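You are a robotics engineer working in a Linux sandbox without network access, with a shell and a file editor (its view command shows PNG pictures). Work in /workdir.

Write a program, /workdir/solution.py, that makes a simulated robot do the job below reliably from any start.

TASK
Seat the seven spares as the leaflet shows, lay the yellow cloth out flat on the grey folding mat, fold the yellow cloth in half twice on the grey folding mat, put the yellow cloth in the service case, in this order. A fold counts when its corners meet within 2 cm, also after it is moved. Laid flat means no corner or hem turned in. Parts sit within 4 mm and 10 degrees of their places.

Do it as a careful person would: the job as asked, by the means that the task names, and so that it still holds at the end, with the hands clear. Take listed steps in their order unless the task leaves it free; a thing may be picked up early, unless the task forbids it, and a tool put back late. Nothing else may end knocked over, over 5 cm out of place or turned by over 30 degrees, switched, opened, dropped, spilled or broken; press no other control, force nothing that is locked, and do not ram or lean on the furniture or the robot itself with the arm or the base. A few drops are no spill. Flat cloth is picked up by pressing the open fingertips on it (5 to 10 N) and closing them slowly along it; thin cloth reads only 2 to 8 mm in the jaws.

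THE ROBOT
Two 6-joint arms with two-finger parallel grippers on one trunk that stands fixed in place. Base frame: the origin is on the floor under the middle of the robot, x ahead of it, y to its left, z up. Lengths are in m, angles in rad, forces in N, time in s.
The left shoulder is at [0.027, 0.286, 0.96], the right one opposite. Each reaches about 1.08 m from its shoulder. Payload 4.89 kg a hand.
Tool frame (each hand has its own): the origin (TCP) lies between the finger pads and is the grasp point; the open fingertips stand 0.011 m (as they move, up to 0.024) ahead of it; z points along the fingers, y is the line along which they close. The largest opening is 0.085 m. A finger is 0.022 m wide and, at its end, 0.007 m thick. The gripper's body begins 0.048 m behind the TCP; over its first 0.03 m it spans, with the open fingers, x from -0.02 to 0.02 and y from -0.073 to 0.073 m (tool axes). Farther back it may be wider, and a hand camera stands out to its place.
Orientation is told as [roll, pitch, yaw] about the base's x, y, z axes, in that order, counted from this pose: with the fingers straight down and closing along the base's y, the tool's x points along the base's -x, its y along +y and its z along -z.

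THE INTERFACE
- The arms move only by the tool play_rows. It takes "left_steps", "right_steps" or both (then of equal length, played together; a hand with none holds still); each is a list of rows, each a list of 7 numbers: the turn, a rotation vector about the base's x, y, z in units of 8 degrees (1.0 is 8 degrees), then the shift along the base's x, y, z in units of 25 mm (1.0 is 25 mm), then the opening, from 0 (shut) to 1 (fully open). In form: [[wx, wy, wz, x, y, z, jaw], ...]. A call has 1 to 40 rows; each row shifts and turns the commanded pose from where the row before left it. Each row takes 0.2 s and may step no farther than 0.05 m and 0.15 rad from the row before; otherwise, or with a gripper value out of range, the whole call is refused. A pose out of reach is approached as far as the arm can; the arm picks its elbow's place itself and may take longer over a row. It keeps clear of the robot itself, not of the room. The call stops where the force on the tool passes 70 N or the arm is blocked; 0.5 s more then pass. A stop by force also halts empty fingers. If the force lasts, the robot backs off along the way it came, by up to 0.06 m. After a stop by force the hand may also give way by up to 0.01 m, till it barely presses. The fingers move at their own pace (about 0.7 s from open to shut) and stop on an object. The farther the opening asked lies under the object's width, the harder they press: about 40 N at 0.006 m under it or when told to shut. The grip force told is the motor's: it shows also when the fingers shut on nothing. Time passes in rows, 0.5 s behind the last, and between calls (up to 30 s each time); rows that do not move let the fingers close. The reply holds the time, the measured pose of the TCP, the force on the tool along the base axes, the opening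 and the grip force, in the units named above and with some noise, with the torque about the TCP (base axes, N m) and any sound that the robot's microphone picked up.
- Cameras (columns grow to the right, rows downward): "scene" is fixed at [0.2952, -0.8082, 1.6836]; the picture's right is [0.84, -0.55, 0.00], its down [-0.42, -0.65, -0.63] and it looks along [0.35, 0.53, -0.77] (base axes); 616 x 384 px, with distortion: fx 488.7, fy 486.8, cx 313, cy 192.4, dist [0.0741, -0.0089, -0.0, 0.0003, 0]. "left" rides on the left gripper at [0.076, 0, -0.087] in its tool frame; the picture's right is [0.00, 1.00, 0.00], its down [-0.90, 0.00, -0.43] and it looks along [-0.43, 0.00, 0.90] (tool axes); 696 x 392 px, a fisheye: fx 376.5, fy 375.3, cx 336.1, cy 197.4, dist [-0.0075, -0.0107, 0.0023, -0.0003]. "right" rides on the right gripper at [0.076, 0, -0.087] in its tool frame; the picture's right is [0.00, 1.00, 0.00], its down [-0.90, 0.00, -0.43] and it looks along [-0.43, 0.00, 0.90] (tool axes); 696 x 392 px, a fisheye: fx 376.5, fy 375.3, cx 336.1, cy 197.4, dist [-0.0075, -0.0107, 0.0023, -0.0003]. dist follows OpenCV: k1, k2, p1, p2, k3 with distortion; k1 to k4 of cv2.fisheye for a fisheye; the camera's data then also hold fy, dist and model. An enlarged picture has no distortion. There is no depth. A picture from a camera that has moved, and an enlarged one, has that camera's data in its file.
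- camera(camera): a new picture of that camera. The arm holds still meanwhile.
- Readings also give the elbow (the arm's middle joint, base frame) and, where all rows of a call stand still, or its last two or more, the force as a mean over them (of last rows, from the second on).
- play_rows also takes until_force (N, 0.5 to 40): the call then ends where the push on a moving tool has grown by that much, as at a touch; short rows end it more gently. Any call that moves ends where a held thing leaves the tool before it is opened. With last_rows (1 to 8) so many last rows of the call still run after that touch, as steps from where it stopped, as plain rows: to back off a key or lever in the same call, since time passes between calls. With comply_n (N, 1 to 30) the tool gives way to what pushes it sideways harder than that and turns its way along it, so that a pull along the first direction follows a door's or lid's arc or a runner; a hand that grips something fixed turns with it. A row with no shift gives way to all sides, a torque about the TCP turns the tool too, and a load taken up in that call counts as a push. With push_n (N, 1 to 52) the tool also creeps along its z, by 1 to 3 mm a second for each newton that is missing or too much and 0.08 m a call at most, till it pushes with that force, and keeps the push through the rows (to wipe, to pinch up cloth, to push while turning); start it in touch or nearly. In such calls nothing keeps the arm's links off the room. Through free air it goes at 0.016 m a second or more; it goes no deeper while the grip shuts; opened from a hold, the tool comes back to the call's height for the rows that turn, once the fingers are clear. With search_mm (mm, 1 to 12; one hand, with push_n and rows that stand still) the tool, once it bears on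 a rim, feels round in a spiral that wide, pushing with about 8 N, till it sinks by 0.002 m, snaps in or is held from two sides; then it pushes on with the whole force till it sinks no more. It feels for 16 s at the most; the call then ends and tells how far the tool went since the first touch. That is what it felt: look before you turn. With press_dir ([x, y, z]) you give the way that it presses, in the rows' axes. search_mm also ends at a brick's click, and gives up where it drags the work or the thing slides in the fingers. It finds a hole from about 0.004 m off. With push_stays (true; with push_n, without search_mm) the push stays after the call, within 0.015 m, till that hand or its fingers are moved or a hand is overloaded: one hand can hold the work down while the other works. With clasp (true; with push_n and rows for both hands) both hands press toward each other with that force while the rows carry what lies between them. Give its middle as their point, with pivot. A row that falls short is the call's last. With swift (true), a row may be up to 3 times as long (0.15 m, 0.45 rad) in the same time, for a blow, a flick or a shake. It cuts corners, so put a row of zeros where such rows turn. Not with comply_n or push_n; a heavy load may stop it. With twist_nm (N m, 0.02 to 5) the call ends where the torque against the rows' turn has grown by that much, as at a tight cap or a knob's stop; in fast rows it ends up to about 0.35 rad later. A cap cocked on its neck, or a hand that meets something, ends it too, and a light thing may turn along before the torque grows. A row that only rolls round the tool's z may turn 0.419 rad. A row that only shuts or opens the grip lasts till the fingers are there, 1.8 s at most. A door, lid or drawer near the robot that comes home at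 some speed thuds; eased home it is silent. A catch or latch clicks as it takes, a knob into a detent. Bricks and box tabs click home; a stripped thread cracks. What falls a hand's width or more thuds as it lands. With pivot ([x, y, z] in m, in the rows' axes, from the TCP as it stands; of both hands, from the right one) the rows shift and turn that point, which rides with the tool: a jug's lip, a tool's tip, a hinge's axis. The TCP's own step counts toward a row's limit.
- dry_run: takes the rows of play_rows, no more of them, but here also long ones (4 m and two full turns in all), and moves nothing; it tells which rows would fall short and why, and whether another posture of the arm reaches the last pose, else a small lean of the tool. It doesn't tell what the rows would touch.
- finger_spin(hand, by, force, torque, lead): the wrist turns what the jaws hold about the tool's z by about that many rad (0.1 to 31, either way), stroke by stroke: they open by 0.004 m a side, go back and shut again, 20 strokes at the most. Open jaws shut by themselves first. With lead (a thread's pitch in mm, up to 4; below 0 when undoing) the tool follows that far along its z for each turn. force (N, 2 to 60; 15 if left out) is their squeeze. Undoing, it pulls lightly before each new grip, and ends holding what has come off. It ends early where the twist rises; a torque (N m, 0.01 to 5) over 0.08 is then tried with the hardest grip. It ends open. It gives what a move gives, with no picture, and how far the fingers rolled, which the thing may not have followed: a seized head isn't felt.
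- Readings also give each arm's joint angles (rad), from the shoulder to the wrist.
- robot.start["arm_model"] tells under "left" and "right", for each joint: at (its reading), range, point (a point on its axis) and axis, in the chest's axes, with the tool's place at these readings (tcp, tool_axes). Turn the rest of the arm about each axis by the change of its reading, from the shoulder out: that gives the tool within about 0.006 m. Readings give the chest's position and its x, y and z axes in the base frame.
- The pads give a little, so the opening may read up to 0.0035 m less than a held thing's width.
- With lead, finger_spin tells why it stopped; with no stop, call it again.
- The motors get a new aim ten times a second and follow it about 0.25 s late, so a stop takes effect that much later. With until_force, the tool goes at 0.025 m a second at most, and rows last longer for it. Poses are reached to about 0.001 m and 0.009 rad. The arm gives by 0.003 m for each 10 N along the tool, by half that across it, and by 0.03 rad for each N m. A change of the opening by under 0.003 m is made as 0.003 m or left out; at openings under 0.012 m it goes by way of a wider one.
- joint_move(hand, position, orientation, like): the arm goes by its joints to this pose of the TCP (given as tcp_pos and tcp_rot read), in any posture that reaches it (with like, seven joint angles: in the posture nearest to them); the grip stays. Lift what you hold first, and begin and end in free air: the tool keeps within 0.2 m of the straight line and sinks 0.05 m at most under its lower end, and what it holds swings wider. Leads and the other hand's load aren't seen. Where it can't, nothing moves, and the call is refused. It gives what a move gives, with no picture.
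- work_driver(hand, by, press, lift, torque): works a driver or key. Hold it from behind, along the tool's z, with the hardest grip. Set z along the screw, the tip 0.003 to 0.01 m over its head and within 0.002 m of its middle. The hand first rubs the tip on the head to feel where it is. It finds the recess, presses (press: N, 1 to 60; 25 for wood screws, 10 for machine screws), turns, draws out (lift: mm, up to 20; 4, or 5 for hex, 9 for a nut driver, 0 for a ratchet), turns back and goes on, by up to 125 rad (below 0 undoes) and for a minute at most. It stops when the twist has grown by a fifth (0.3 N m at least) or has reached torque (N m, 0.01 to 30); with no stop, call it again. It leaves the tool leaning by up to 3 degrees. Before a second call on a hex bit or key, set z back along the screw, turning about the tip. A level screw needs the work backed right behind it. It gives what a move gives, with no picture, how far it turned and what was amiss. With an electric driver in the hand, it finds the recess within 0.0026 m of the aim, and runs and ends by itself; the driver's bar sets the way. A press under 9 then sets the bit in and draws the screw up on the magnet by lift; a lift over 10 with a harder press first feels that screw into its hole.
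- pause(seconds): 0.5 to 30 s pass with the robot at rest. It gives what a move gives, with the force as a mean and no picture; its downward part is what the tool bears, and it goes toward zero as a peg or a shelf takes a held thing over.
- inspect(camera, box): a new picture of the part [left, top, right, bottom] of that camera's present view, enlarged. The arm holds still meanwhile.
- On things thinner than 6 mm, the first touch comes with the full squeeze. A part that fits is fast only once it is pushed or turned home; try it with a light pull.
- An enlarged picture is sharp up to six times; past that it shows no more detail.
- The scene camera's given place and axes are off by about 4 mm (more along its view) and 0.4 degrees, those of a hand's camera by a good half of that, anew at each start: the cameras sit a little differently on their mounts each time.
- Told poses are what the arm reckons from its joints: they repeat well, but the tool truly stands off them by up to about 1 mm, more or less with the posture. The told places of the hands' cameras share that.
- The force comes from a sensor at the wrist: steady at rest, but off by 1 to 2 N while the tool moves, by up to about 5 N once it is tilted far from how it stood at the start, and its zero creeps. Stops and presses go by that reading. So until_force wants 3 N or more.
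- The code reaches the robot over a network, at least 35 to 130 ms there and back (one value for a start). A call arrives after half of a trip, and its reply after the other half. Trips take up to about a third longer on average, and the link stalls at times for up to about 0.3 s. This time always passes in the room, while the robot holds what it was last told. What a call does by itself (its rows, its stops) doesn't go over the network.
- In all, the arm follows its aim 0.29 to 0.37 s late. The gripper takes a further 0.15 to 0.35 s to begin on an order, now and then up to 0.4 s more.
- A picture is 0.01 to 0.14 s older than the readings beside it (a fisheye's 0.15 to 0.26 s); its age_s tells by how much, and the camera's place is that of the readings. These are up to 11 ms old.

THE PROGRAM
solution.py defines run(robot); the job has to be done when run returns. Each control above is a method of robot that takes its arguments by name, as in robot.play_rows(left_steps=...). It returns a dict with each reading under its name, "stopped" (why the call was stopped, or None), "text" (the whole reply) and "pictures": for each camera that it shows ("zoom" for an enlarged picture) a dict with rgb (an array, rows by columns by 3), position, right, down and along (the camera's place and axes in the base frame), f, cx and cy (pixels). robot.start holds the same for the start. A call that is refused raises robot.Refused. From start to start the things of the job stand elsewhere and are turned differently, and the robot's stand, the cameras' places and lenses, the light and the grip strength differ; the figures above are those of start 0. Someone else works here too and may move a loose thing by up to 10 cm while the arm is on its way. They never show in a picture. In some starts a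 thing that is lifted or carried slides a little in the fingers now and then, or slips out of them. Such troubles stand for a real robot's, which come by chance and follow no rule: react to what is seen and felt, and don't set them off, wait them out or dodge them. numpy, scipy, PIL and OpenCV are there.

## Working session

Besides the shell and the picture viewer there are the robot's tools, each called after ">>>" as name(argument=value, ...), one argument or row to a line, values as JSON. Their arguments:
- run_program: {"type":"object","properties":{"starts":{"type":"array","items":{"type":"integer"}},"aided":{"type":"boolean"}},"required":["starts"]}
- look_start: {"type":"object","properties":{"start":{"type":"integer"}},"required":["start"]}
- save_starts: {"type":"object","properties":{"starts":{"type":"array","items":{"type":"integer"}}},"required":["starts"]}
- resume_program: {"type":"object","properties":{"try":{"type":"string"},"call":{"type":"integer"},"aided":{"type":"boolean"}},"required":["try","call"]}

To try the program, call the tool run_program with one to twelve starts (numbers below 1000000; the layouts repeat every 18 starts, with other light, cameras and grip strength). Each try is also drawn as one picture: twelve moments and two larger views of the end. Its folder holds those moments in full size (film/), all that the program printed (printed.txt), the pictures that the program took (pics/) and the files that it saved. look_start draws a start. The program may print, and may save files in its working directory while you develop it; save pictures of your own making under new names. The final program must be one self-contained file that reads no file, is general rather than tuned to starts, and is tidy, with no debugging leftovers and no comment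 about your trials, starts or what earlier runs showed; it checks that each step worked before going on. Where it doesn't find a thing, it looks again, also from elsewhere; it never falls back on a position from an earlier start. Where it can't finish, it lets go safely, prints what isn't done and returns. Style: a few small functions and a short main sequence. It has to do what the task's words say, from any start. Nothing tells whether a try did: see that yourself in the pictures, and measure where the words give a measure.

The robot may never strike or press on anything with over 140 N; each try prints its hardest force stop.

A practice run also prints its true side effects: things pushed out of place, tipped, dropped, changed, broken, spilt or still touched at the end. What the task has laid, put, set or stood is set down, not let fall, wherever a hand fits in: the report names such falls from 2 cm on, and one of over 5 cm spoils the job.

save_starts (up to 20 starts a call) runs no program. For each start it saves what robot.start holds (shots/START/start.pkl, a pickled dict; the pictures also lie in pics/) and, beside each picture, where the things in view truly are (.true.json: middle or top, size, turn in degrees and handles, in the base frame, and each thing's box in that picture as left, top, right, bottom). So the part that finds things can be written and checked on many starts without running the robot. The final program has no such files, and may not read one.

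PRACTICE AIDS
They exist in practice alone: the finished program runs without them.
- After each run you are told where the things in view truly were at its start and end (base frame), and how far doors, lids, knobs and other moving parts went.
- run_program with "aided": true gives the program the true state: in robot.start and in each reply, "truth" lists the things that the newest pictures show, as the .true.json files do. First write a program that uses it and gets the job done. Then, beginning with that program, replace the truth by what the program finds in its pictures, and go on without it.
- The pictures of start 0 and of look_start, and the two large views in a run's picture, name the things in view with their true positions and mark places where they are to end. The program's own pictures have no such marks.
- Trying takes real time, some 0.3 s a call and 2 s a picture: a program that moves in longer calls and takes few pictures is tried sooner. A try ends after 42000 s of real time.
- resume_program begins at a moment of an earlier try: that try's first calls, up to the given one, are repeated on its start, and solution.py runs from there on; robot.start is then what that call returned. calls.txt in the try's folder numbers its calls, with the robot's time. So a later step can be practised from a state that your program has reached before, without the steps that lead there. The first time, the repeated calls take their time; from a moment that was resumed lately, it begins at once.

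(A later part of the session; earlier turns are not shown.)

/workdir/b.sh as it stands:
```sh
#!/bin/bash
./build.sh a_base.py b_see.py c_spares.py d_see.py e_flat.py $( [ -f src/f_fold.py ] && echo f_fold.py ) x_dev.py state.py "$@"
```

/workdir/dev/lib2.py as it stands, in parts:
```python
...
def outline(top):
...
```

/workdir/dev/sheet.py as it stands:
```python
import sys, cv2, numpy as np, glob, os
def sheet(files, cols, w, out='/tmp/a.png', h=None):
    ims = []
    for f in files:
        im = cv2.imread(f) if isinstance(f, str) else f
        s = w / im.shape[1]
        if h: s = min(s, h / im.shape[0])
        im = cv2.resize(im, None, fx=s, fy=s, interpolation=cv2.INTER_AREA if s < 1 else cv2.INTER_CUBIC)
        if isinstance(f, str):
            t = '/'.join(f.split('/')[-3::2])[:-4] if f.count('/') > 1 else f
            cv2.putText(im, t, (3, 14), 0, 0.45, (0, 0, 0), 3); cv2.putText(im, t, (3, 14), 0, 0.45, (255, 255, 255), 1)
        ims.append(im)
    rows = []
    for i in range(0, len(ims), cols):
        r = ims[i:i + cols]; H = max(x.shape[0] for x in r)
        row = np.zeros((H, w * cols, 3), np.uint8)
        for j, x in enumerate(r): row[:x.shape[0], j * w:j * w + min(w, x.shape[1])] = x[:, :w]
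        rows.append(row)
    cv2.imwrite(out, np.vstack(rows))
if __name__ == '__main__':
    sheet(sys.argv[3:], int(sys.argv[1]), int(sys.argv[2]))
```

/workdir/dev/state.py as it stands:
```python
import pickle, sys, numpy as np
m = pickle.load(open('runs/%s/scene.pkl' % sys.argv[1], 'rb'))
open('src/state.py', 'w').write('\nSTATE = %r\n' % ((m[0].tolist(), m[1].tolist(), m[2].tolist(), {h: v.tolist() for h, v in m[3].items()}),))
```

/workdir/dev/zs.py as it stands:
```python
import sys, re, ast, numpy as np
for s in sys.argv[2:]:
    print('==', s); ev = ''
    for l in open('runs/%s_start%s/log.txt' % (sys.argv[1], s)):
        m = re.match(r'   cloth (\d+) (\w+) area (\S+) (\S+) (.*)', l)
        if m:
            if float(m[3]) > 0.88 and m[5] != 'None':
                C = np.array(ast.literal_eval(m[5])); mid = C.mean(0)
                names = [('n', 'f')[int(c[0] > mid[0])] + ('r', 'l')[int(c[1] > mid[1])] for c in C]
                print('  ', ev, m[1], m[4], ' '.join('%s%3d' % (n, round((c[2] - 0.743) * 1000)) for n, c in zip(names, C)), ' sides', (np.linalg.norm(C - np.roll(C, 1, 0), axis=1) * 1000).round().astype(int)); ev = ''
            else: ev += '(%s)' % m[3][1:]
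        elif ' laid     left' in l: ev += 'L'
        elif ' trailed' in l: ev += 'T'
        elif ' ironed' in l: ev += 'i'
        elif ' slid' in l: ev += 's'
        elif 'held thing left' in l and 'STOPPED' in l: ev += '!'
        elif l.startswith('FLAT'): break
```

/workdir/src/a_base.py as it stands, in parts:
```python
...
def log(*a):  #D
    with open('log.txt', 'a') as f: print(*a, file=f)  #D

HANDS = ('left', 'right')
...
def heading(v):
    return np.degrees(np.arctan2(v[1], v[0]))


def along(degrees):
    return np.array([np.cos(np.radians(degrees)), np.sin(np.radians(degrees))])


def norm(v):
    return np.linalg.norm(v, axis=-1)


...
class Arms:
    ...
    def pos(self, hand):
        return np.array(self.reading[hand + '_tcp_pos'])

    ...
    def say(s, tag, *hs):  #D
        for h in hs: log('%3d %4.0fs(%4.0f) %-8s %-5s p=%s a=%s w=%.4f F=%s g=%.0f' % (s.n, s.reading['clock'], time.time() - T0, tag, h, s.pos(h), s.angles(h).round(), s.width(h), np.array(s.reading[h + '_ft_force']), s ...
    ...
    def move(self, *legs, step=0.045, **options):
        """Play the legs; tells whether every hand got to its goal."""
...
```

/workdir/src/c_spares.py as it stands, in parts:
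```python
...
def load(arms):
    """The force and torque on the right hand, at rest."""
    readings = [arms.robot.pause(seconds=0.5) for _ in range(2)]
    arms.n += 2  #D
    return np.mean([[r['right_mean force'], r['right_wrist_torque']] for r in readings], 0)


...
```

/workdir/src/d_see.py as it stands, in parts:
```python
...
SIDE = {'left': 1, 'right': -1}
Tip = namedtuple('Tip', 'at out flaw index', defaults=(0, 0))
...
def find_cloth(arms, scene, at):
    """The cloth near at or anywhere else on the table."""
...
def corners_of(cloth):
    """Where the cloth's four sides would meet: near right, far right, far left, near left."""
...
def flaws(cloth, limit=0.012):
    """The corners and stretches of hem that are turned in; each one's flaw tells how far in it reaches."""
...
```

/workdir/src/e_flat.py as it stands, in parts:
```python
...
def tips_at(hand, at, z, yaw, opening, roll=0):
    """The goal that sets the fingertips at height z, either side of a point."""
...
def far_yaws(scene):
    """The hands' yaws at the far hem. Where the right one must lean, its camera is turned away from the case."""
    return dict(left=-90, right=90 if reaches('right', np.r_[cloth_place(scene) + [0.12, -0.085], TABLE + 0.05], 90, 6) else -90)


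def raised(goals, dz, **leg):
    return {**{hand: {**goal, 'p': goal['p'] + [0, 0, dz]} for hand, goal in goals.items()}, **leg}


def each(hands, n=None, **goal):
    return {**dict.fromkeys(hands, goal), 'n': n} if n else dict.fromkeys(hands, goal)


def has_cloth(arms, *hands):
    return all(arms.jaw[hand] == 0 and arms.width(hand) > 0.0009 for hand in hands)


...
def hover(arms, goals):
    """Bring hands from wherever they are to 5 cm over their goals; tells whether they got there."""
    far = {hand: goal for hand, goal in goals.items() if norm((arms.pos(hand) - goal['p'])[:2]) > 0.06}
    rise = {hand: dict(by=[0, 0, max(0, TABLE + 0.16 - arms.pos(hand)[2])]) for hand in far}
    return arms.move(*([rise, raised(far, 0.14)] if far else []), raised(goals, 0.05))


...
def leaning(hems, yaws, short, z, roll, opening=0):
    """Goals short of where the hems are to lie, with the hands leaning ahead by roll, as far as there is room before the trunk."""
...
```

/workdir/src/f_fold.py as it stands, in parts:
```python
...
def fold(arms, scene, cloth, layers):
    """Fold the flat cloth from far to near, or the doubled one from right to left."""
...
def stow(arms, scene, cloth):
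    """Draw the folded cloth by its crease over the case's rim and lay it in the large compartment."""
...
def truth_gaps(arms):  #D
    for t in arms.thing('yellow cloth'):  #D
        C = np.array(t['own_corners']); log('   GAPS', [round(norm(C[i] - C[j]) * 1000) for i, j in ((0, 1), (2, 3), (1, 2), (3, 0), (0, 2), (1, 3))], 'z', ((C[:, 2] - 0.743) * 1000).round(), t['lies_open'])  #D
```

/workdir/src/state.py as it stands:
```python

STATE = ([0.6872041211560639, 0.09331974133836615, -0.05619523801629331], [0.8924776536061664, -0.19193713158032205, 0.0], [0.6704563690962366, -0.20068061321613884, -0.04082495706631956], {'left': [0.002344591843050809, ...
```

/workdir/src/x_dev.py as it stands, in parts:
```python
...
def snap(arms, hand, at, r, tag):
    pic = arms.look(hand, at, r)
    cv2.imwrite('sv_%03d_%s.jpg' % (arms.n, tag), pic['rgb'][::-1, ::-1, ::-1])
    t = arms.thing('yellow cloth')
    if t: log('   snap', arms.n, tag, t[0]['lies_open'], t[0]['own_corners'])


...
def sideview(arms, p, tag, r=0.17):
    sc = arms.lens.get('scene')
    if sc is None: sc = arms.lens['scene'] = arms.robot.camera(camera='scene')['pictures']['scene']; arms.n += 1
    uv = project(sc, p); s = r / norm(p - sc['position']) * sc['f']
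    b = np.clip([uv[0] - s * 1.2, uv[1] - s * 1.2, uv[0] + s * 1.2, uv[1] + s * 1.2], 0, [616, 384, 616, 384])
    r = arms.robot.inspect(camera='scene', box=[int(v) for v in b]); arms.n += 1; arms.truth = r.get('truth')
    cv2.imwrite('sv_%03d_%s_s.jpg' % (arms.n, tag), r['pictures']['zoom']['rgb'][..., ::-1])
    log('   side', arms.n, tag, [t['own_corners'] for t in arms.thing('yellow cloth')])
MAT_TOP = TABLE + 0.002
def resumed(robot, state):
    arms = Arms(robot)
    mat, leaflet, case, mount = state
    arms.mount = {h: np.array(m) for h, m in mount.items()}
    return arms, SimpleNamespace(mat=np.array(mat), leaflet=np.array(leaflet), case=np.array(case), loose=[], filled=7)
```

```bash
cd /workdir; ls runs | grep 040; python3 dev/zs.py 040 0 1 2 3 5 8 9 13 14 17; python3 dev/zs.py 045 5; ls start0/pics; ls shots | head -30; python3 - <<'E'
import json,glob
f=sorted(glob.glob('shots/0/pics/*scene*.true.json'))
print(f)
for t in json.load(open(f[0])) if f else []:
    print(t)
E
```

```text
040_start0
040_start1
040_start13
040_start14
040_start17
040_start2
040_start3
040_start5
040_start8
040_start9
== 0
   (.21)T(.36)(.42)T(.40)L 98 0.87 fl  6 nl  0 nr -1 fr  1  sides [216 255 269 268]
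    124 0.88 fl 10 nl  0 nr -2 fr  0  sides [221 251 258 266]
    150 0.89 fl 12 nl  0 nr -1 fr  0  sides [225 250 259 266]
   s(.88)ii!iiii 186 0.9 fl  0 nl  0 nr  0 fr  0  sides [245 242 270 269]
   s 193 0.9 fl  0 nl  0 nr  0 fr  0  sides [240 243 269 270]
   ii 206 0.9 fl  0 nl  0 nr  0 fr  0  sides [238 241 268 267]
   s 213 0.89 fl  0 nl  0 nr  0 fr  1  sides [239 245 259 271]
   iii!i 234 0.89 fl  0 nl  0 nr  0 fr  1  sides [240 241 265 272]
   L 253 0.99 nl  0 fl 12 fr 18 nr  0  sides [270 268 251 266]
   s 260 0.98 nl  0 fl 12 fr 15 nr  0  sides [270 264 252 268]
   iiii 281 0.98 nl  0 fl 10 fr  7 nr  0  sides [271 269 266 273]
== 1
   (.20)T(.32)(.34)T(.39)(.45)T(.50)L 120 0.87 nr  0 nl 19 fl 16 fr  1  sides [229 269 242 205]
   L 139 0.96 fr 21 fl  0 nl  0 nr  0  sides [266 246 265 272]
   s 146 0.95 fr 21 fl  0 nl  0 nr  0  sides [266 246 263 271]
   iiiiiii 179 0.91 fr  8 fl  0 nl  0 nr  0  sides [265 251 255 272]
   L 198 0.97 nr  0 nl 10 fl 17 fr 19  sides [260 273 249 225]
   iiii 219 0.99 nr  0 nl  7 fl 10 fr  5  sides [273 276 271 258]
== 2
   (.29)T(.38)(.40)T(.42)L(.77)L 117 0.92 nl 15 nr 18 fr  8 fl  1  sides [253 257 264 202]
   s 124 0.91 nl 15 nr 17 fr  6 fl  3  sides [244 255 264 205]
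   iiiiii 153 0.97 nl  5 nr 13 fr  3 fl 13  sides [271 267 271 262]
== 3
   (.18)T(.33)(.36)T(.45)L 98 0.98 fl  0 nl  2 nr  0 fr  8  sides [256 270 273 266]
   iiii 119 0.98 fl  0 nl  2 nr  0 fr  0  sides [256 270 273 266]
   L 138 0.97 nl  0 fl 10 fr  9 nr  8  sides [262 261 253 264]
   s 145 0.95 nl  0 fl  7 fr  8 nr  7  sides [262 252 250 265]
   iiii!i 170 1.0 nl  0 fl  0 fr  8 nr  8  sides [270 261 260 271]
== 5
   (.27)T(.54)L(.87)L 98 0.99 nr  4 fr 11 fl  0 nl  7  sides [267 253 249 263]
   iiii 119 0.99 nr  4 fr 17 fl  0 nl  0  sides [270 268 263 267]
== 8
   (.20)T(.35)(.36)T(.35)!L(.24)T(.33)(.37)T(.50)L 149 0.89 nr  0 nl  0 fl  0 fr 13  sides [249 273 256 219]
   L 168 0.97 fr 21 fl  9 nl  0 nr  0  sides [259 228 249 267]
   s 175 0.95 fr 21 fl  9 nl  0 nr  0  sides [258 232 245 260]
   iiii 196 0.97 fr 15 fl  9 nl  0 nr  0  sides [251 242 250 258]
   s 203 0.9 fr 13 fl 10 nl  0 nr  0  sides [238 235 234 264]
   iiiiii(.77)!L 257 0.99 nr  0 nl  0 fl  5 fr  5  sides [253 271 272 246]
   iiii 278 0.99 nr  0 nl  0 fl  6 fr 16  sides [263 272 272 258]
== 9
   (.24)T(.36)L(.80)L(.84)L(.71)T(.62)(.63)L(.85)L 177 1.0 fl  0 fr 12 nr  9 nl  0  sides [275 260 253 267]
   iiii 198 1.0 fl  0 fr 13 nr  8 nl  0  sides [275 267 262 271]
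== 13
   (.27)T(.45)(.47)T(.38)(.41)T(.52)(.53)L 127 0.99 nl  1 nr 12 fr  2 fl 13  sides [259 264 260 257]
   s 134 0.96 nl  1 nr 12 fr  2 fl 13  sides [249 255 261 254]
   iiiiii! 163 0.96 nl  1 nr 12 fr  1 fl  8  sides [261 265 267 263]
== 14
   (.19)!(.19)T(.19)(.22)T(.34)(.34)T(.34)L(.31)T(.56)(.57)L(.68)(.68)L(.69)T(.48)L(.86)L 278 1.0 nr  0 fr  5 fl  2 nl  0  sides [264 267 266 275]
   s 285 0.97 nr  0 fr  6 fl  4 nl  0  sides [258 257 261 274]
   iiii 306 0.98 nr  0 fr  0 fl  0 nl  0  sides [260 267 266 264]
   s 313 0.92 nr  0 fr  0 fl  0 nl  4  sides [261 263 262 250]
   ii!ii 334 0.93 nr  0 fr  0 fl  0 nl  4  sides [259 261 263 255]
   ii!ii 355 0.93 nr  0 fr  0 fl  0 nl  4  sides [259 261 261 257]
   L 374 0.97 fr 15 nr  7 nl  0 fl  8  sides [249 260 264 264]
   iiii 395 0.98 fr  9 nr  8 nl  0 fl  0  sides [263 270 271 270]
== 17
   (.21)T(.41)L(.32)T(.38)(.41)T(.60)L 129 0.88 nr  1 fr  0 fl 21 nl 10  sides [274 236 231 251]
   L 148 0.98 fr  3 nr  8 nl  0 fl  1  sides [262 266 270 267]
   iiii 169 0.98 fr  0 nr  8 nl  0 fl  0  sides [265 271 274 273]
== 5
    5 0.99 nr  4 fr 17 fl  0 nl  0  sides [270 268 263 267]
   L 29 0.88 fr 24 nr  0 nl  4 fl 27  sides [254 226 273 238]
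   L 53 1.0 nr 13 fr 16 fl  0 nl  0  sides [271 246 262 273]
   L 77 0.99 fr  3 nr  0 nl  3 fl 12  sides [262 270 271 253]
   L 101 1.0 nr 10 fr 16 fl  6 nl  0  sides [270 250 267 274]
   L 125 0.88 fr 22 nr  0 nl  3 fl  2  sides [260 240 272 225]
000_left.json
000_left.png
000_right.json
000_right.png
000_scene.json
000_scene.png
0
1
10
11
12
13
14
15
16
17
2
3
4
5
6
7
8
9
['shots/0/pics/000_scene.true.json']
time_s
things
```

View /workdir/start0/pics/000_scene.png

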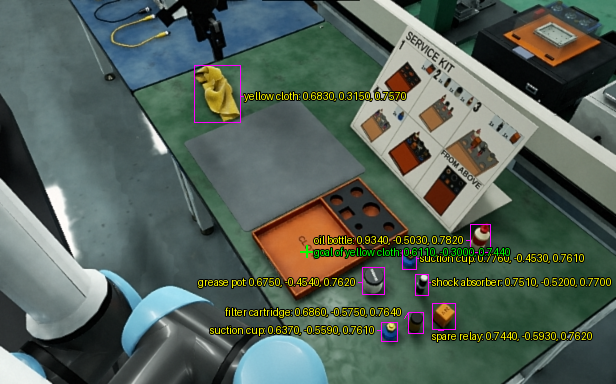

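```bash
cd /workdir; python3 - <<'E'
import json,glob
f=sorted(glob.glob('shots/0/pics/*scene*.true.json'))
for t in json.load(open(f[0]))['things']:
    if 'cloth' in t['name'] or 'case' in t['name'] or 'mat' in t['name']: print(t)
E
ls runs/044_start2 | head -80; grep -E "FLAT|FOLD|STOW|GAPS|in case|flaws" runs/044_start*/log.txt | cut -c1-260
```

```text
{'name': 'yellow cloth', 'centre': [0.683, 0.315, 0.757], 'corners': [[0.703, 0.42, 0.754], [0.654, 0.404, 0.754], [0.639, 0.185, 0.741], [0.69, 0.181, 0.745]], 'top_z': 0.797, 'own_corners': [[0.713, 0.378, 0.741], [0.668, 0.319, 0.741], [0.639, 0.185, 0.741], [0.685, 0.328, 0.776]], 'lies_open': 0.21, 'box': [194, 65, 240, 122]}
{'name': 'grey folding mat', 'top': [0.688, -0.007, 0.742], 'size': [0.356, 0.356], 'yaw': -90.0}
{'name': 'case', 'top': [0.611, -0.3, 0.744], 'size': [0.184, 0.184], 'yaw': -90.0}
calls.txt
film
film.png
log.txt
pics
printed.txt
scene.pkl
solution.py
sv_051_left.jpg
sv_051_left.pkl
sv_065_right.jpg
sv_065_right.pkl
sv_073_left.jpg
sv_073_left.pkl
sv_084_right.jpg
sv_084_right.pkl
sv_097_laidl.jpg
sv_099_laidr.jpg
sv_102_offl.jpg
sv_104_offr.jpg
sv_112_left.jpg
sv_112_left.pkl
sv_127_laidl.jpg
sv_129_laidr.jpg
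sv_132_offl.jpg
sv_134_offr.jpg
sv_142_left.jpg
sv_142_left.pkl
sv_155_left.jpg
sv_155_left.pkl
sv_169_laidl.jpg
sv_171_laidr.jpg
sv_174_offl.jpg
sv_176_offr.jpg
sv_184_left.jpg
sv_184_left.pkl
sv_191_left.jpg
sv_191_left.pkl
sv_205_laidl.jpg
sv_207_laidr.jpg
sv_210_offl.jpg
sv_212_offr.jpg
sv_220_left.jpg
sv_220_left.pkl
sv_227_left.jpg
sv_227_left.pkl
sv_240_offl.jpg
sv_242_offr.jpg
sv_250_left.jpg
sv_250_left.pkl
sv_261_offl.jpg
sv_268_left.jpg
sv_268_left.pkl
sv_284_right.jpg
sv_284_right.pkl
runs/044_start0/log.txt:   flaws [] sides [0.2704 0.2583 0.2645 0.2802] diag [0.381 0.377]
runs/044_start0/log.txt:   flaws [([0.528, 0.129], 135, 23)] sides [0.2784 0.273  0.274  0.273 ] diag [0.388 0.389]
runs/044_start0/log.txt:   flaws [] sides [0.2773 0.2729 0.2755 0.2732] diag [0.387 0.39 ]
runs/044_start0/log.txt:FLAT 438 852.7
runs/044_start0/log.txt:   flaws [([0.535, 0.134], 133, 33)] sides [0.1439 0.2784 0.1203 0.2749] diag [0.306 0.306]
runs/044_start0/log.txt:   GAPS [13, 33, 274, 248, 274, 248] z [ 5.  0. 11. 27.] 0.48
runs/044_start0/log.txt:FOLD1 461 True
runs/044_start0/log.txt:   flaws [([0.533, 0.133], 133, 37), ([0.526, -0.001], -140, 27), ([0.664, 0.135], 48, 21), ([0.599, 0.131], 93, 13)] sides [0.1482 0.1427 0.123  0.1326] diag [0.198 0.187]
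runs/044_start0/log.txt:   GAPS [19, 33, 25, 37, 14, 25] z [25. 27. 11.  8.] 0.25
runs/044_start0/log.txt:FOLD2 479 True
runs/044_start0/log.txt:   flaws [([0.541, -0.286], 175, 24), ([0.536, -0.363], -138, 31), ([0.608, -0.227], 91, 20), ([0.671, -0.226], 48, 18)] sides [0.1454 0.1421 0.1245 0.1367] diag [0.194 0.194]
runs/044_start0/log.txt:   in case [-0.1306 -0.0672] [0.0154 0.0773]
runs/044_start0/log.txt:   GAPS [23, 34, 25, 42, 14, 26] z [27. 29. 13.  8.] 0.25
runs/044_start0/log.txt:STOW True 495 974.3
runs/044_start13/log.txt:   flaws [([0.862, 0.062], -41, 31), ([0.579, 0.31], 138, 25), ([0.855, 0.215], 2, 13)] sides [0.2716 0.2637 0.2734 0.2751] diag [0.392 0.374]
runs/044_start13/log.txt:   flaws [([0.862, 0.329], 41, 31), ([0.854, 0.216], -4, 14)] sides [0.2729 0.2725 0.2749 0.2723] diag [0.383 0.389]
runs/044_start13/log.txt:   flaws [([0.864, 0.329], 40, 25)] sides [0.2741 0.2727 0.2756 0.2733] diag [0.385 0.39 ]
runs/044_start13/log.txt:   flaws [([0.856, 0.055], -42, 70), ([0.581, 0.035], -132, 21), ([0.849, 0.213], 1, 13)] sides [0.2728 0.267  0.2758 0.278 ] diag [0.396 0.377]
runs/044_start13/log.txt:   flaws [([0.569, 0.076], -138, 30), ([0.853, 0.218], -3, 13)] sides [0.277  0.2706 0.2742 0.2751] diag [0.385 0.391]
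runs/044_start13/log.txt:   flaws [([0.845, 0.058], -48, 35)] sides [0.2772 0.2706 0.276  0.2754] diag [0.386 0.391]
runs/044_start13/log.txt:   flaws [([0.853, 0.193], 3, 12)] sides [0.275  0.2715 0.275  0.2782] diag [0.392 0.386]
runs/044_start13/log.txt:   flaws [] sides [0.2758 0.2712 0.2758 0.2782] diag [0.392 0.386]
runs/044_start13/log.txt:FLAT 646 1315.1
runs/044_start13/log.txt:   flaws [([0.588, 0.115], -176, 19), ([0.584, 0.173], -176, 12)] sides [0.1305 0.2762 0.1268 0.2738] diag [0.3   0.307]
runs/044_start13/log.txt:   GAPS [17, 17, 270, 257, 266, 261] z [ 0.  6.  0. 13.] 0.47
runs/044_start13/log.txt:FOLD1 669 True
runs/044_start13/log.txt:   flaws [([0.57, 0.313], 140, 40), ([0.581, 0.178], -130, 23)] sides [0.1362 0.1385 0.1397 0.1363] diag [0.19  0.199]
runs/044_start13/log.txt:   GAPS [17, 23, 21, 20, 33, 23] z [ 0.  6. 23. 17.] 0.25
runs/044_start13/log.txt:FOLD2 687 True
runs/044_start13/log.txt:   flaws [([0.726, -0.003], 43, 53), ([0.581, -0.003], 136, 43), ([0.583, -0.075], -176, 20), ([0.586, -0.133], -135, 22)] sides [0.1334 0.1413 0.1491 0.1355] diag [0.19  0.205]
runs/044_start13/log.txt:   in case [-0.1354 -0.0574] [0.0271 0.0911]
runs/044_start13/log.txt:   GAPS [21, 16, 23, 25, 31, 25] z [39. 35. 19. 16.] 0.25
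runs/044_start13/log.txt:STOW True 709 1442.1
runs/044_start2/log.txt:   flaws [([0.758, 0.082], 2, 14), ([0.756, 0.141], 2, 13)] sides [0.2777 0.2726 0.2732 0.2624] diag [0.378 0.39 ]
runs/044_start2/log.txt:   flaws [([0.754, 0.157], -4, 18)] sides [0.2761 0.2631 0.2724 0.2764] diag [0.392 0.378]
runs/044_start2/log.txt:   flaws [([0.749, 0.139], 0, 17)] sides [0.2763 0.2731 0.2749 0.2716] diag [0.386 0.389]
runs/044_start2/log.txt:   flaws [] sides [0.2782 0.2734 0.2749 0.2715] diag [0.387 0.39 ]
runs/044_start2/log.txt:FLAT 227 440.9
runs/044_start2/log.txt:   flaws [([0.479, 0.134], 179, 22), ([0.48, 0.184], 179, 20)] sides [0.138  0.276  0.1387 0.2719] diag [0.306 0.307]
runs/044_start2/log.txt:   GAPS [8, 7, 264, 270, 267, 267] z [0. 5. 6. 0.] 0.49
runs/044_start2/log.txt:FOLD1 250 True
runs/044_start2/log.txt:   flaws [([0.48, 0.218], -179, 16), ([0.619, 0.283], 45, 21)] sides [0.1388 0.1354 0.139  0.136 ] diag [0.191 0.197]
runs/044_start2/log.txt:   GAPS [5, 11, 13, 24, 15, 22] z [ 0.  2. 15. 22.] 0.25
runs/044_start2/log.txt:FOLD2 268 True
runs/044_start2/log.txt:   flaws [([0.503, -0.066], 126, 28), ([0.577, -0.078], 80, 20), ([0.559, -0.212], -92, 15), ([0.643, -0.09], 35, 18)] sides [0.1363 0.126  0.1435 0.1454] diag [0.198 0.192]
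runs/044_start2/log.txt:   in case [-0.1287 -0.0697] [0.0257 0.0859]
runs/044_start2/log.txt:   GAPS [4, 18, 11, 30, 14, 26] z [ 2.  4. 15. 22.] 0.25
runs/044_start2/log.txt:STOW True 284 560.3
runs/044_start3/log.txt:   flaws [([0.898, -0.043], -45, 22)] sides [0.2778 0.27   0.2752 0.2754] diag [0.385 0.392]
runs/044_start3/log.txt:   flaws [] sides [0.2725 0.2718 0.2788 0.2758] diag [0.394 0.383]
runs/044_start3/log.txt:   flaws [] sides [0.2725 0.2718 0.2788 0.2758] diag [0.394 0.383]
runs/044_start3/log.txt:FLAT 355 731.7
runs/044_start3/log.txt:   flaws [([0.639, -0.065], -131, 42), ([0.613, 0.21], 140, 28)] sides [0.1387 0.2783 0.1386 0.2738] diag [0.301 0.316]
runs/044_start3/log.txt:   GAPS [272, 238, 25, 28, 260, 249] z [0. 4. 0. 4.] 0.5
runs/044_start3/log.txt:FOLD1 378 True
runs/044_start3/log.txt:   flaws [([0.752, 0.221], 50, 74), ([0.612, 0.208], 140, 56), ([0.75, 0.22], 50, 18), ([0.61, 0.21], 140, 17)] sides [0.1378 0.1389 0.1409 0.1547] diag [0.203 0.202]
runs/044_start3/log.txt:   GAPS [47, 35, 21, 32, 38, 28] z [14.  2.  0. 22.] 0.27
runs/044_start3/log.txt:FOLD2 396 True
runs/044_start3/log.txt:   flaws [([0.779, -0.119], 45, 67), ([0.634, -0.121], 136, 58), ([0.641, -0.27], -129, 23), ([0.729, -0.259], -82, 13)] sides [0.1406 0.1323 0.1471 0.1529] diag [0.205 0.199]
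runs/044_start3/log.txt:   in case [-0.1351 -0.0682] [0.0165 0.0836]
runs/044_start3/log.txt:   GAPS [51, 35, 17, 40, 43, 29] z [10.  4.  2. 24.] 0.27
runs/044_start3/log.txt:STOW True 412 858.7
runs/044_start5/log.txt:   flaws [([0.802, -0.042], -42, 32), ([0.522, 0.207], 137, 28)] sides [0.2743 0.2656 0.2716 0.2726] diag [0.393 0.373]
runs/044_start5/log.txt:   flaws [([0.798, 0.229], 42, 59), ([0.516, -0.028], -137, 38), ([0.791, -0.039], -47, 17)] sides [0.275  0.2676 0.273  0.2747] diag [0.38  0.391]
runs/044_start5/log.txt:   flaws [([0.517, -0.028], -137, 23)] sides [0.274  0.271  0.2751 0.2728] diag [0.384 0.389]
```

```bash
cd /workdir; python3 dev/sheet.py 6 300 $(ls runs/045_start5/sv_*.jpg); ls runs/045_start5/sv_*.jpg | wc -l
```

```text
26
```

View /tmp/a.png

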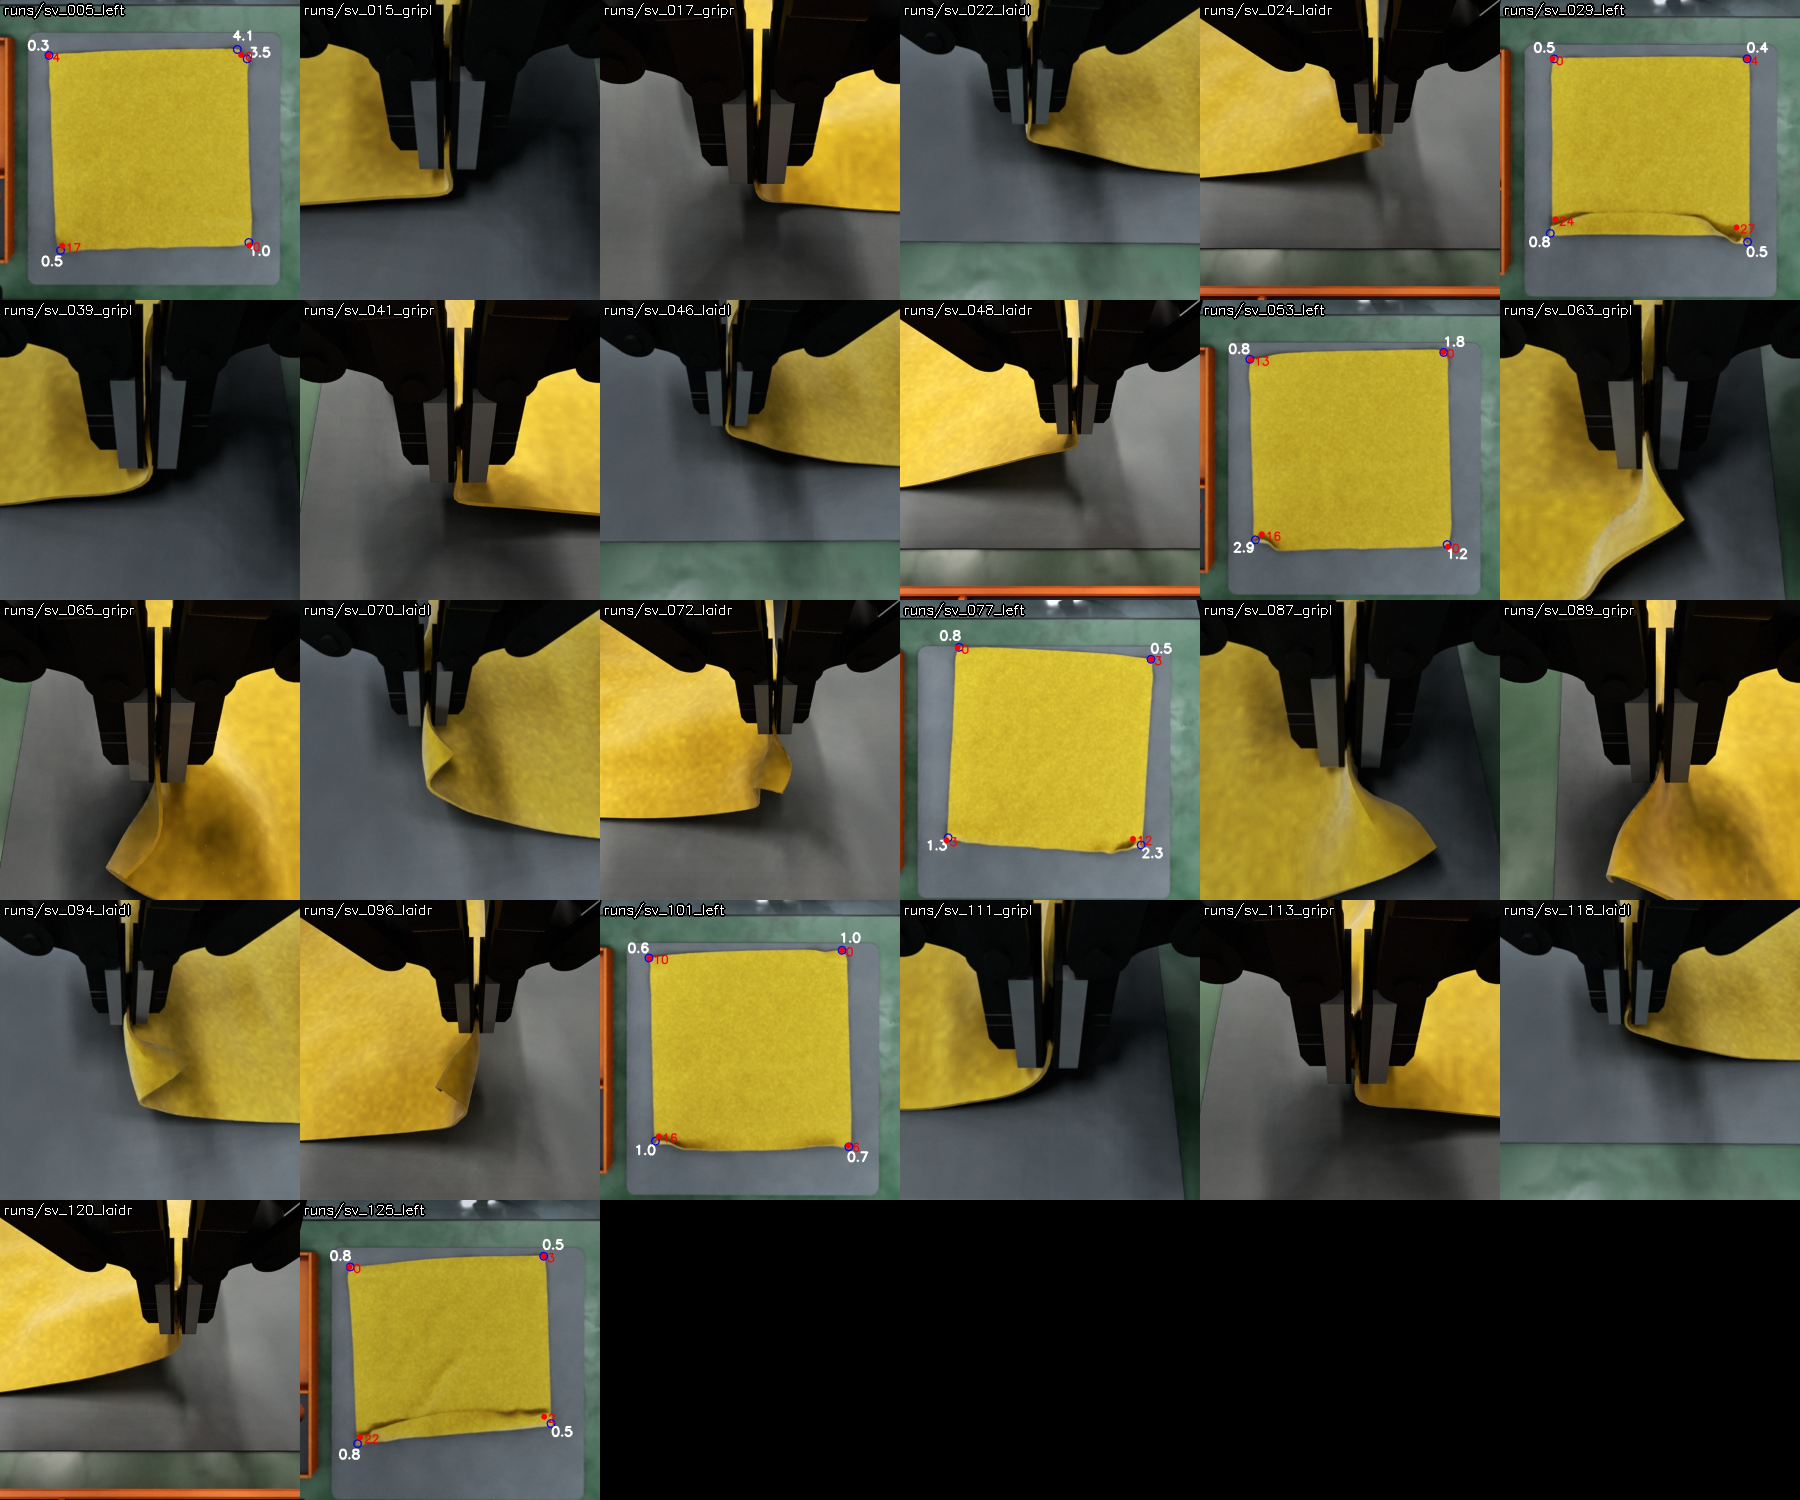

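```bash
cd /workdir; grep -E "GAPS" runs/0[0-4]*/log.txt | grep -v 044_ | cut -c6-120 | head -70; python3 dev/sheet.py 4 450 runs/044_start2/sv_227_left.jpg runs/044_start2/sv_240_offl.jpg runs/044_start2/sv_242_offr.jpg runs/044_start2/sv_250_left.jpg runs/044_start2/sv_261_offl.jpg runs/044_start2/sv_268_left.jpg runs/044_start2/sv_284_right.jpg; sed -n '/FLAT/,$p' runs/044_start2/log.txt | cut -c1-200
```

```text
040_start0/log.txt:   GAPS [7, 7, 268, 272, 271, 269] z [0. 3. 2. 0.] 0.51
040_start0/log.txt:   GAPS [48, 99, 220, 261, 179, 306] z [ 0. -2. -2.  0.] 0.32
040_start1/log.txt:   GAPS [275, 260, 5, 29, 280, 255] z [0. 1. 0. 8.] 0.51
040_start1/log.txt:   GAPS [275, 268, 43, 45, 263, 286] z [ 0.  7.  0. -1.] 0.57
040_start1/log.txt:   GAPS [162, 20, 46, 153, 146, 34] z [ 8.  7.  0. 15.] 0.32
040_start1/log.txt:   GAPS [173, 75, 55, 166, 164, 25] z [ 8.  4. -2. 15.] 0.36
040_start13/log.txt:   GAPS [270, 251, 4, 19, 267, 254] z [ 1. 11. 11.  6.] 0.51
040_start13/log.txt:   GAPS [271, 262, 93, 31, 252, 290] z [0. 9. 1. 2.] 0.59
040_start13/log.txt:   GAPS [22, 75, 50, 31, 49, 50] z [0. 3. 3. 5.] 0.3
040_start13/log.txt:   GAPS [24, 53, 37, 37, 55, 23] z [0. 5. 2. 0.] 0.33
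040_start13/log.txt:   GAPS [29, 52, 29, 44, 56, 31] z [ 2.  8.  4. 32.] 0.31
040_start14/log.txt:   GAPS [9, 14, 272, 254, 265, 261] z [4. 6. 0. 9.] 0.48
040_start14/log.txt:   GAPS [26, 28, 263, 256, 281, 239] z [ 0.  8.  0. 10.] 0.51
040_start14/log.txt:   GAPS [174, 33, 172, 35, 31, 143] z [16.  9.  0. 10.] 0.32
040_start14/log.txt:   GAPS [167, 26, 169, 26, 29, 145] z [16.  4.  0.  7.] 0.33
040_start14/log.txt:   GAPS [156, 25, 162, 29, 31, 139] z [41.  9. 27. 21.] 0.3
040_start17/log.txt:   GAPS [18, 27, 258, 270, 265, 265] z [ 0. 17. 22.  0.] 0.49
040_start17/log.txt:   GAPS [62, 25, 247, 270, 263, 252] z [ 0. -2. 22.  0.] 0.44
040_start2/log.txt:   GAPS [267, 254, 11, 20, 274, 247] z [ 0. 12. 11.  4.] 0.5
040_start2/log.txt:   GAPS [268, 256, 13, 20, 276, 248] z [ 0. 12.  9.  4.] 0.5
040_start2/log.txt:   GAPS [172, 29, 176, 22, 26, 152] z [0. 0. 7. 3.] 0.34
040_start2/log.txt:   GAPS [192, 26, 194, 21, 26, 172] z [0. 0. 6. 3.] 0.35
040_start5/log.txt:   GAPS [14, 16, 254, 269, 267, 255] z [ 2.  1. 14.  0.] 0.5
040_start5/log.txt:   GAPS [5, 17, 268, 268, 273, 263] z [ 0.  2. 14.  0.] 0.51
040_start5/log.txt:   GAPS [6, 18, 10, 25, 8, 22] z [22. 20. 15.  0.] 0.26
040_start5/log.txt:   GAPS [33, 9, 17, 27, 27, 23] z [ 7. 23. 11.  2.] 0.28
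040_start8/log.txt:   GAPS [272, 253, 2, 20, 271, 254] z [0. 0. 2. 4.] 0.51
040_start8/log.txt:   GAPS [272, 257, 2, 19, 271, 258] z [0. 0. 2. 2.] 0.51
040_start8/log.txt:   GAPS [49, 29, 4, 23, 45, 32] z [25.  0.  3. 15.] 0.28
040_start8/log.txt:   GAPS [26, 48, 4, 35, 24, 49] z [21.  0.  2. 11.] 0.28
040_start8/log.txt:   GAPS [25, 44, 2, 38, 22, 46] z [21.  2.  4. 14.] 0.27
040_start9/log.txt:   GAPS [264, 271, 10, 10, 269, 266] z [8. 4. 8. 0.] 0.51
040_start9/log.txt:   GAPS [264, 271, 10, 9, 269, 266] z [8. 4. 8. 0.] 0.51
040_start9/log.txt:   GAPS [13, 17, 5, 6, 11, 19] z [ 5. 15. 13.  0.] 0.26
040_start9/log.txt:   GAPS [12, 14, 11, 5, 10, 17] z [ 4. 14. 11.  0.] 0.25
040_start9/log.txt:   GAPS [18, 15, 9, 5, 11, 21] z [ 7. 15. 14.  2.] 0.26
043_start5/log.txt:   GAPS [12, 22, 260, 270, 266, 264] z [ 3.  2. 21.  0.] 0.51
043_start5/log.txt:   GAPS [11, 21, 273, 266, 266, 272] z [ 3.  1. 14.  0.] 0.51
043_start5/log.txt:   GAPS [11, 21, 273, 266, 266, 272] z [ 3.  1. 14.  0.] 0.51
043_start5/log.txt:   GAPS [20, 24, 26, 18, 8, 26] z [15. 25. 16.  0.] 0.26
043_start5/log.txt:   GAPS [21, 25, 26, 17, 9, 23] z [13. 21. 16.  0.] 0.26
FLAT 227 440.9
   edge left [-0.6]
   edge right [1.]
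234  453s( 911) shut     left  p=[0.7206 0.2257 0.7673] a=[-91.   0.  -1.] w=0.0024 F=[-1.2 -0.3  7.5] g=38
234  453s( 911) shut     right p=[0.7229 0.0626 0.7678] a=[89.  0.  2.] w=0.0020 F=[0.1 1.2 6.7] g=38
235  454s( 917) pinch    left  p=[0.7209 0.226  0.784 ] a=[-91.  -0.  -1.] w=0.0024 F=[ 0.8 -1.8  0. ] g=38
235  454s( 917) pinch    right p=[0.7223 0.0622 0.7839] a=[89.  0.  2.] w=0.0020 F=[-0.1  1.4 -0.4] g=38
237  460s( 942) over     left  p=[0.4951 0.2284 0.7799] a=[-91.  -0.  45.] w=0.0024 F=[ 0.7 -2.2  2. ] g=37
237  460s( 942) over     right p=[0.4934 0.0656 0.7798] a=[ 89.  -0. -45.] w=0.0020 F=[1.4 1.9 1.6] g=38
   snap 240 offl 0.49 [[0.485, 0.283, 0.743], [0.481, 0.278, 0.748], [0.478, 0.018, 0.75], [0.479, 0.013, 0.743]]
   snap 242 offr 0.49 [[0.485, 0.283, 0.743], [0.481, 0.278, 0.748], [0.478, 0.018, 0.75], [0.479, 0.013, 0.743]]
245  477s( 982) ironed   left  p=[0.5108 0.2283 0.7653] a=[-91.  -0.   0.] w=0.0490 F=[1.9 0.6 5.6] g=1
245  477s( 982) ironed   right p=[0.5091 0.0657 0.7662] a=[89.  0. -0.] w=0.0483 F=[0.6 0.7 4.5] g=1
   cloth 250 left area 0.51 0.49 [[0.485, 0.283, 0.743], [0.479, 0.28, 0.748], [0.478, 0.016, 0.749], [0.479, 0.013, 0.743]]
   flaws [([0.479, 0.134], 179, 22), ([0.48, 0.184], 179, 20)] sides [0.138  0.276  0.1387 0.2719] diag [0.306 0.307]
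   GAPS [8, 7, 264, 270, 267, 267] z [0. 5. 6. 0.] 0.49
FOLD1 250 True
   edge left [0.6]
255  501s(1029) shut     left  p=[0.5474 0.0371 0.7674] a=[-1. -0.  4.] w=0.0061 F=[ 1.3 -2.5  7.1] g=13
256  502s(1034) pinch    left  p=[0.5469 0.0382 0.7847] a=[-1. -0.  4.] w=0.0061 F=[ 1.1 -0.8  0.4] g=14
258  508s(1055) over     left  p=[0.5502 0.2649 0.7831] a=[ -1.  -0. -45.] w=0.0044 F=[ 3.5 -1.2  1.4] g=38
   snap 261 offl 0.25 [[0.485, 0.283, 0.743], [0.481, 0.282, 0.745], [0.484, 0.282, 0.759], [0.487, 0.27, 0.769]]
264  524s(1091) ironed   left  p=[0.5496 0.2491 0.767 ] a=[-1.  0.  0.] w=0.0490 F=[ 0.4 -1.1  5.5] g=0
   cloth 268 left area 0.25 0.25 [[0.485, 0.283, 0.743], [0.481, 0.282, 0.745], [0.484, 0.282, 0.758], [0.488, 0.275, 0.765]]
   flaws [([0.48, 0.218], -179, 16), ([0.619, 0.283], 45, 21)] sides [0.1388 0.1354 0.139  0.136 ] diag [0.191 0.197]
   GAPS [5, 11, 13, 24, 15, 22] z [ 0.  2. 15. 22.] 0.25
FOLD2 268 True
   case 0.42 [ 0.6158 -0.1534  0.1453]
   edge right [0.6]
277  546s(1124) shut     right p=[0.5508 0.1753 0.7691] a=[-1.  0.  6.] w=0.0037 F=[ 0.6 -3.1  7.1] g=38
278  547s(1131) pinch    right p=[0.5506 0.1759 0.7863] a=[-1. -0.  6.] w=0.0037 F=[0.4 0.  0.3] g=38
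280  554s(1171) stowed   right p=[ 0.5568 -0.1892  0.7786] a=[ 0. -0.  0.] w=0.0037 F=[ 0.6 -0.1  0.4] g=38
   cloth 284 right area 0.25 0.25 [[0.503, -0.068, 0.745], [0.503, -0.071, 0.747], [0.505, -0.073, 0.758], [0.504, -0.09, 0.765]]
   flaws [([0.503, -0.066], 126, 28), ([0.577, -0.078], 80, 20), ([0.559, -0.212], -92, 15), ([0.643, -0.09], 35, 18)] sides [0.1363 0.126  0.1435 0.1454] diag [0.198 0.192]
   in case [-0.1287 -0.0697] [0.0257 0.0859]
   GAPS [4, 18, 11, 30, 14, 26] z [ 2.  4. 15. 22.] 0.25
STOW True 284 560.3
```

View /tmp/a.png

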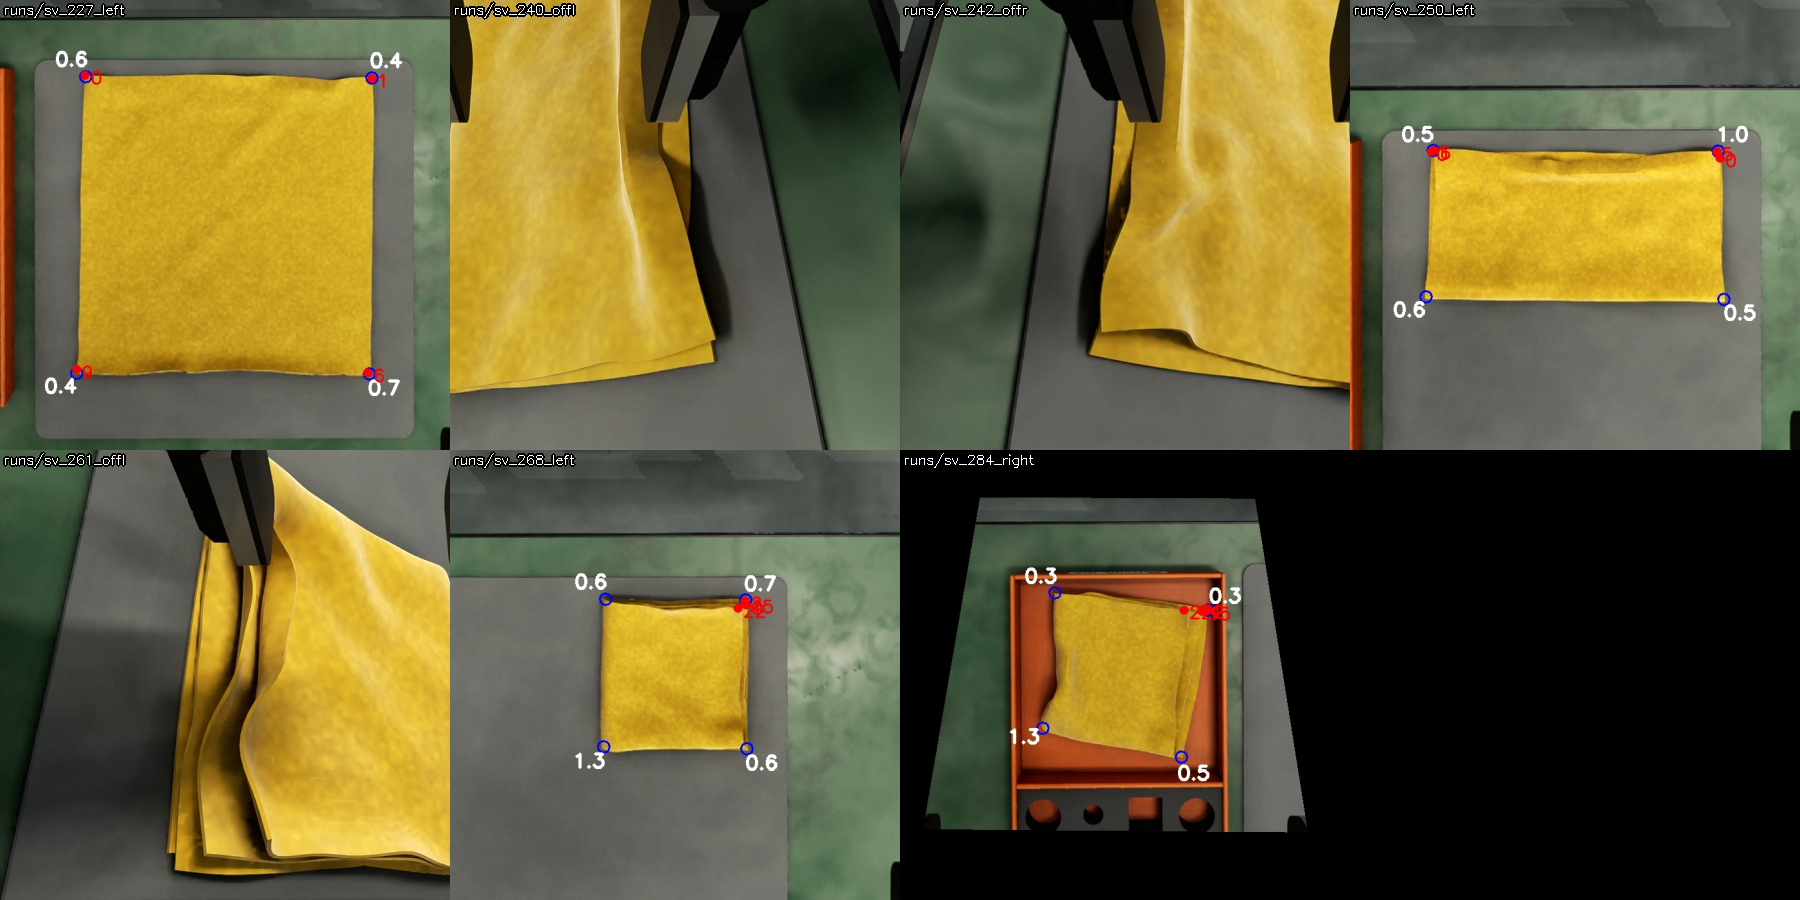

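```bash
cd /workdir; head -3 runs/046_start5/calls.txt | cut -c1-200; tail -3 runs/046_start5/calls.txt | cut -c1-200; cp -r src /tmp/src_bak_1640
cat > src/m_w1.py <<'E'


def gather(arms, spots, yaws, opening=0.042):
    for _ in range(2):
        hands = [hand for hand in spots if not has_cloth(arms, hand)]
        down = {hand: tips_at(hand, spots[hand], MAT_TOP + 0.004, yaws[hand], opening) for hand in hands}
        if not hover(arms, down):
            return False
        arms.move(raised(down, 0.006, step=0.015), raised(down, 0, n=3))
        arms.move(each(hands, 4), each(hands, 7, w=0.014), each(hands, w=0), push_n=7)
        arms.say('shut', *hands)
        arms.move(each(hands, 2, by=[0, 0, 0.02]))
        arms.say('gathered', *hands)
        if has_cloth(arms, *spots):
            return True
    return False


def fold_mid(arms, scene, cloth):
    nr, fr, fl, nl = corners_of(cloth)
    right, left = (nr + fr) / 2, (nl + fl) / 2
    spots = dict(left=right + 0.82 * (left - right), right=right + 0.18 * (left - right))
    yaws = {hand: heading(left - right) - 90 + far_yaws(scene)[hand] for hand in HANDS}
    if not gather(arms, spots, yaws):
        return None
    for h in HANDS: snap(arms, h, arms.pos(h) - [0, 0, 0.02], 0.05, 'grip' + h[0])
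    span = norm(spots['left'] - spots['right'])
    yaws = far_yaws(scene)
    def at(x, z, roll=0, opening=0):
        return leaning({hand: Tip(scene.mat[:2] + [x, SIDE[hand] * span / 2], along(180)) for hand in HANDS}, yaws, 0, z, roll, opening)
    arms.move(at(0, 0.135), at(0.05, 0.125), step=0.02)
    sideview(arms, np.r_[scene.mat[:2], 0.8], 'hang')
    arms.move(at(-0.02, 0.09), at(-0.08, 0.04, 35), at(-0.115, 0.012, 45), step=0.015)
    for h in HANDS: snap(arms, h, arms.pos(h) + [0.06, 0, -0.03], 0.09, 'laid' + h[0])
    arms.move({**at(-0.101, 0.026, 45, 0.04), 'n': 4}, each(HANDS, 5), {**at(-0.14, 0.026, 45, 0.04), 'n': 5}, each(HANDS, 3), each(HANDS, 3, by=[0, 0, 0.04]))
    cloth = find_cloth(arms, scene, scene.mat[:2] - [0.07, 0])
    flaws(cloth); truth_gaps(arms)
    sideview(arms, np.r_[scene.mat[:2], 0.75], 'f1')
    return cloth


def run(robot):
    arms, scene = resumed(robot, STATE)
    cloth = find_cloth(arms, scene, scene.mat)
    cloth = fold_mid(arms, scene, cloth)
    log('FOLD1', arms.n)
    cloth = fold(arms, scene, cloth, 2)
    sideview(arms, np.r_[cloth.outline.mean(0), 0.75], 'f2', 0.1)
    log('FOLD2', arms.n)
    stow(arms, scene, cloth)
E
./b.sh m_w1.py
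```

```text
1 0.1 s camera
2 0.1 s camera
3 1.6 s play_rows
174 469.4 s play_rows
175 470.5 s pause
176 470.5 s inspect
1422 solution.py
```

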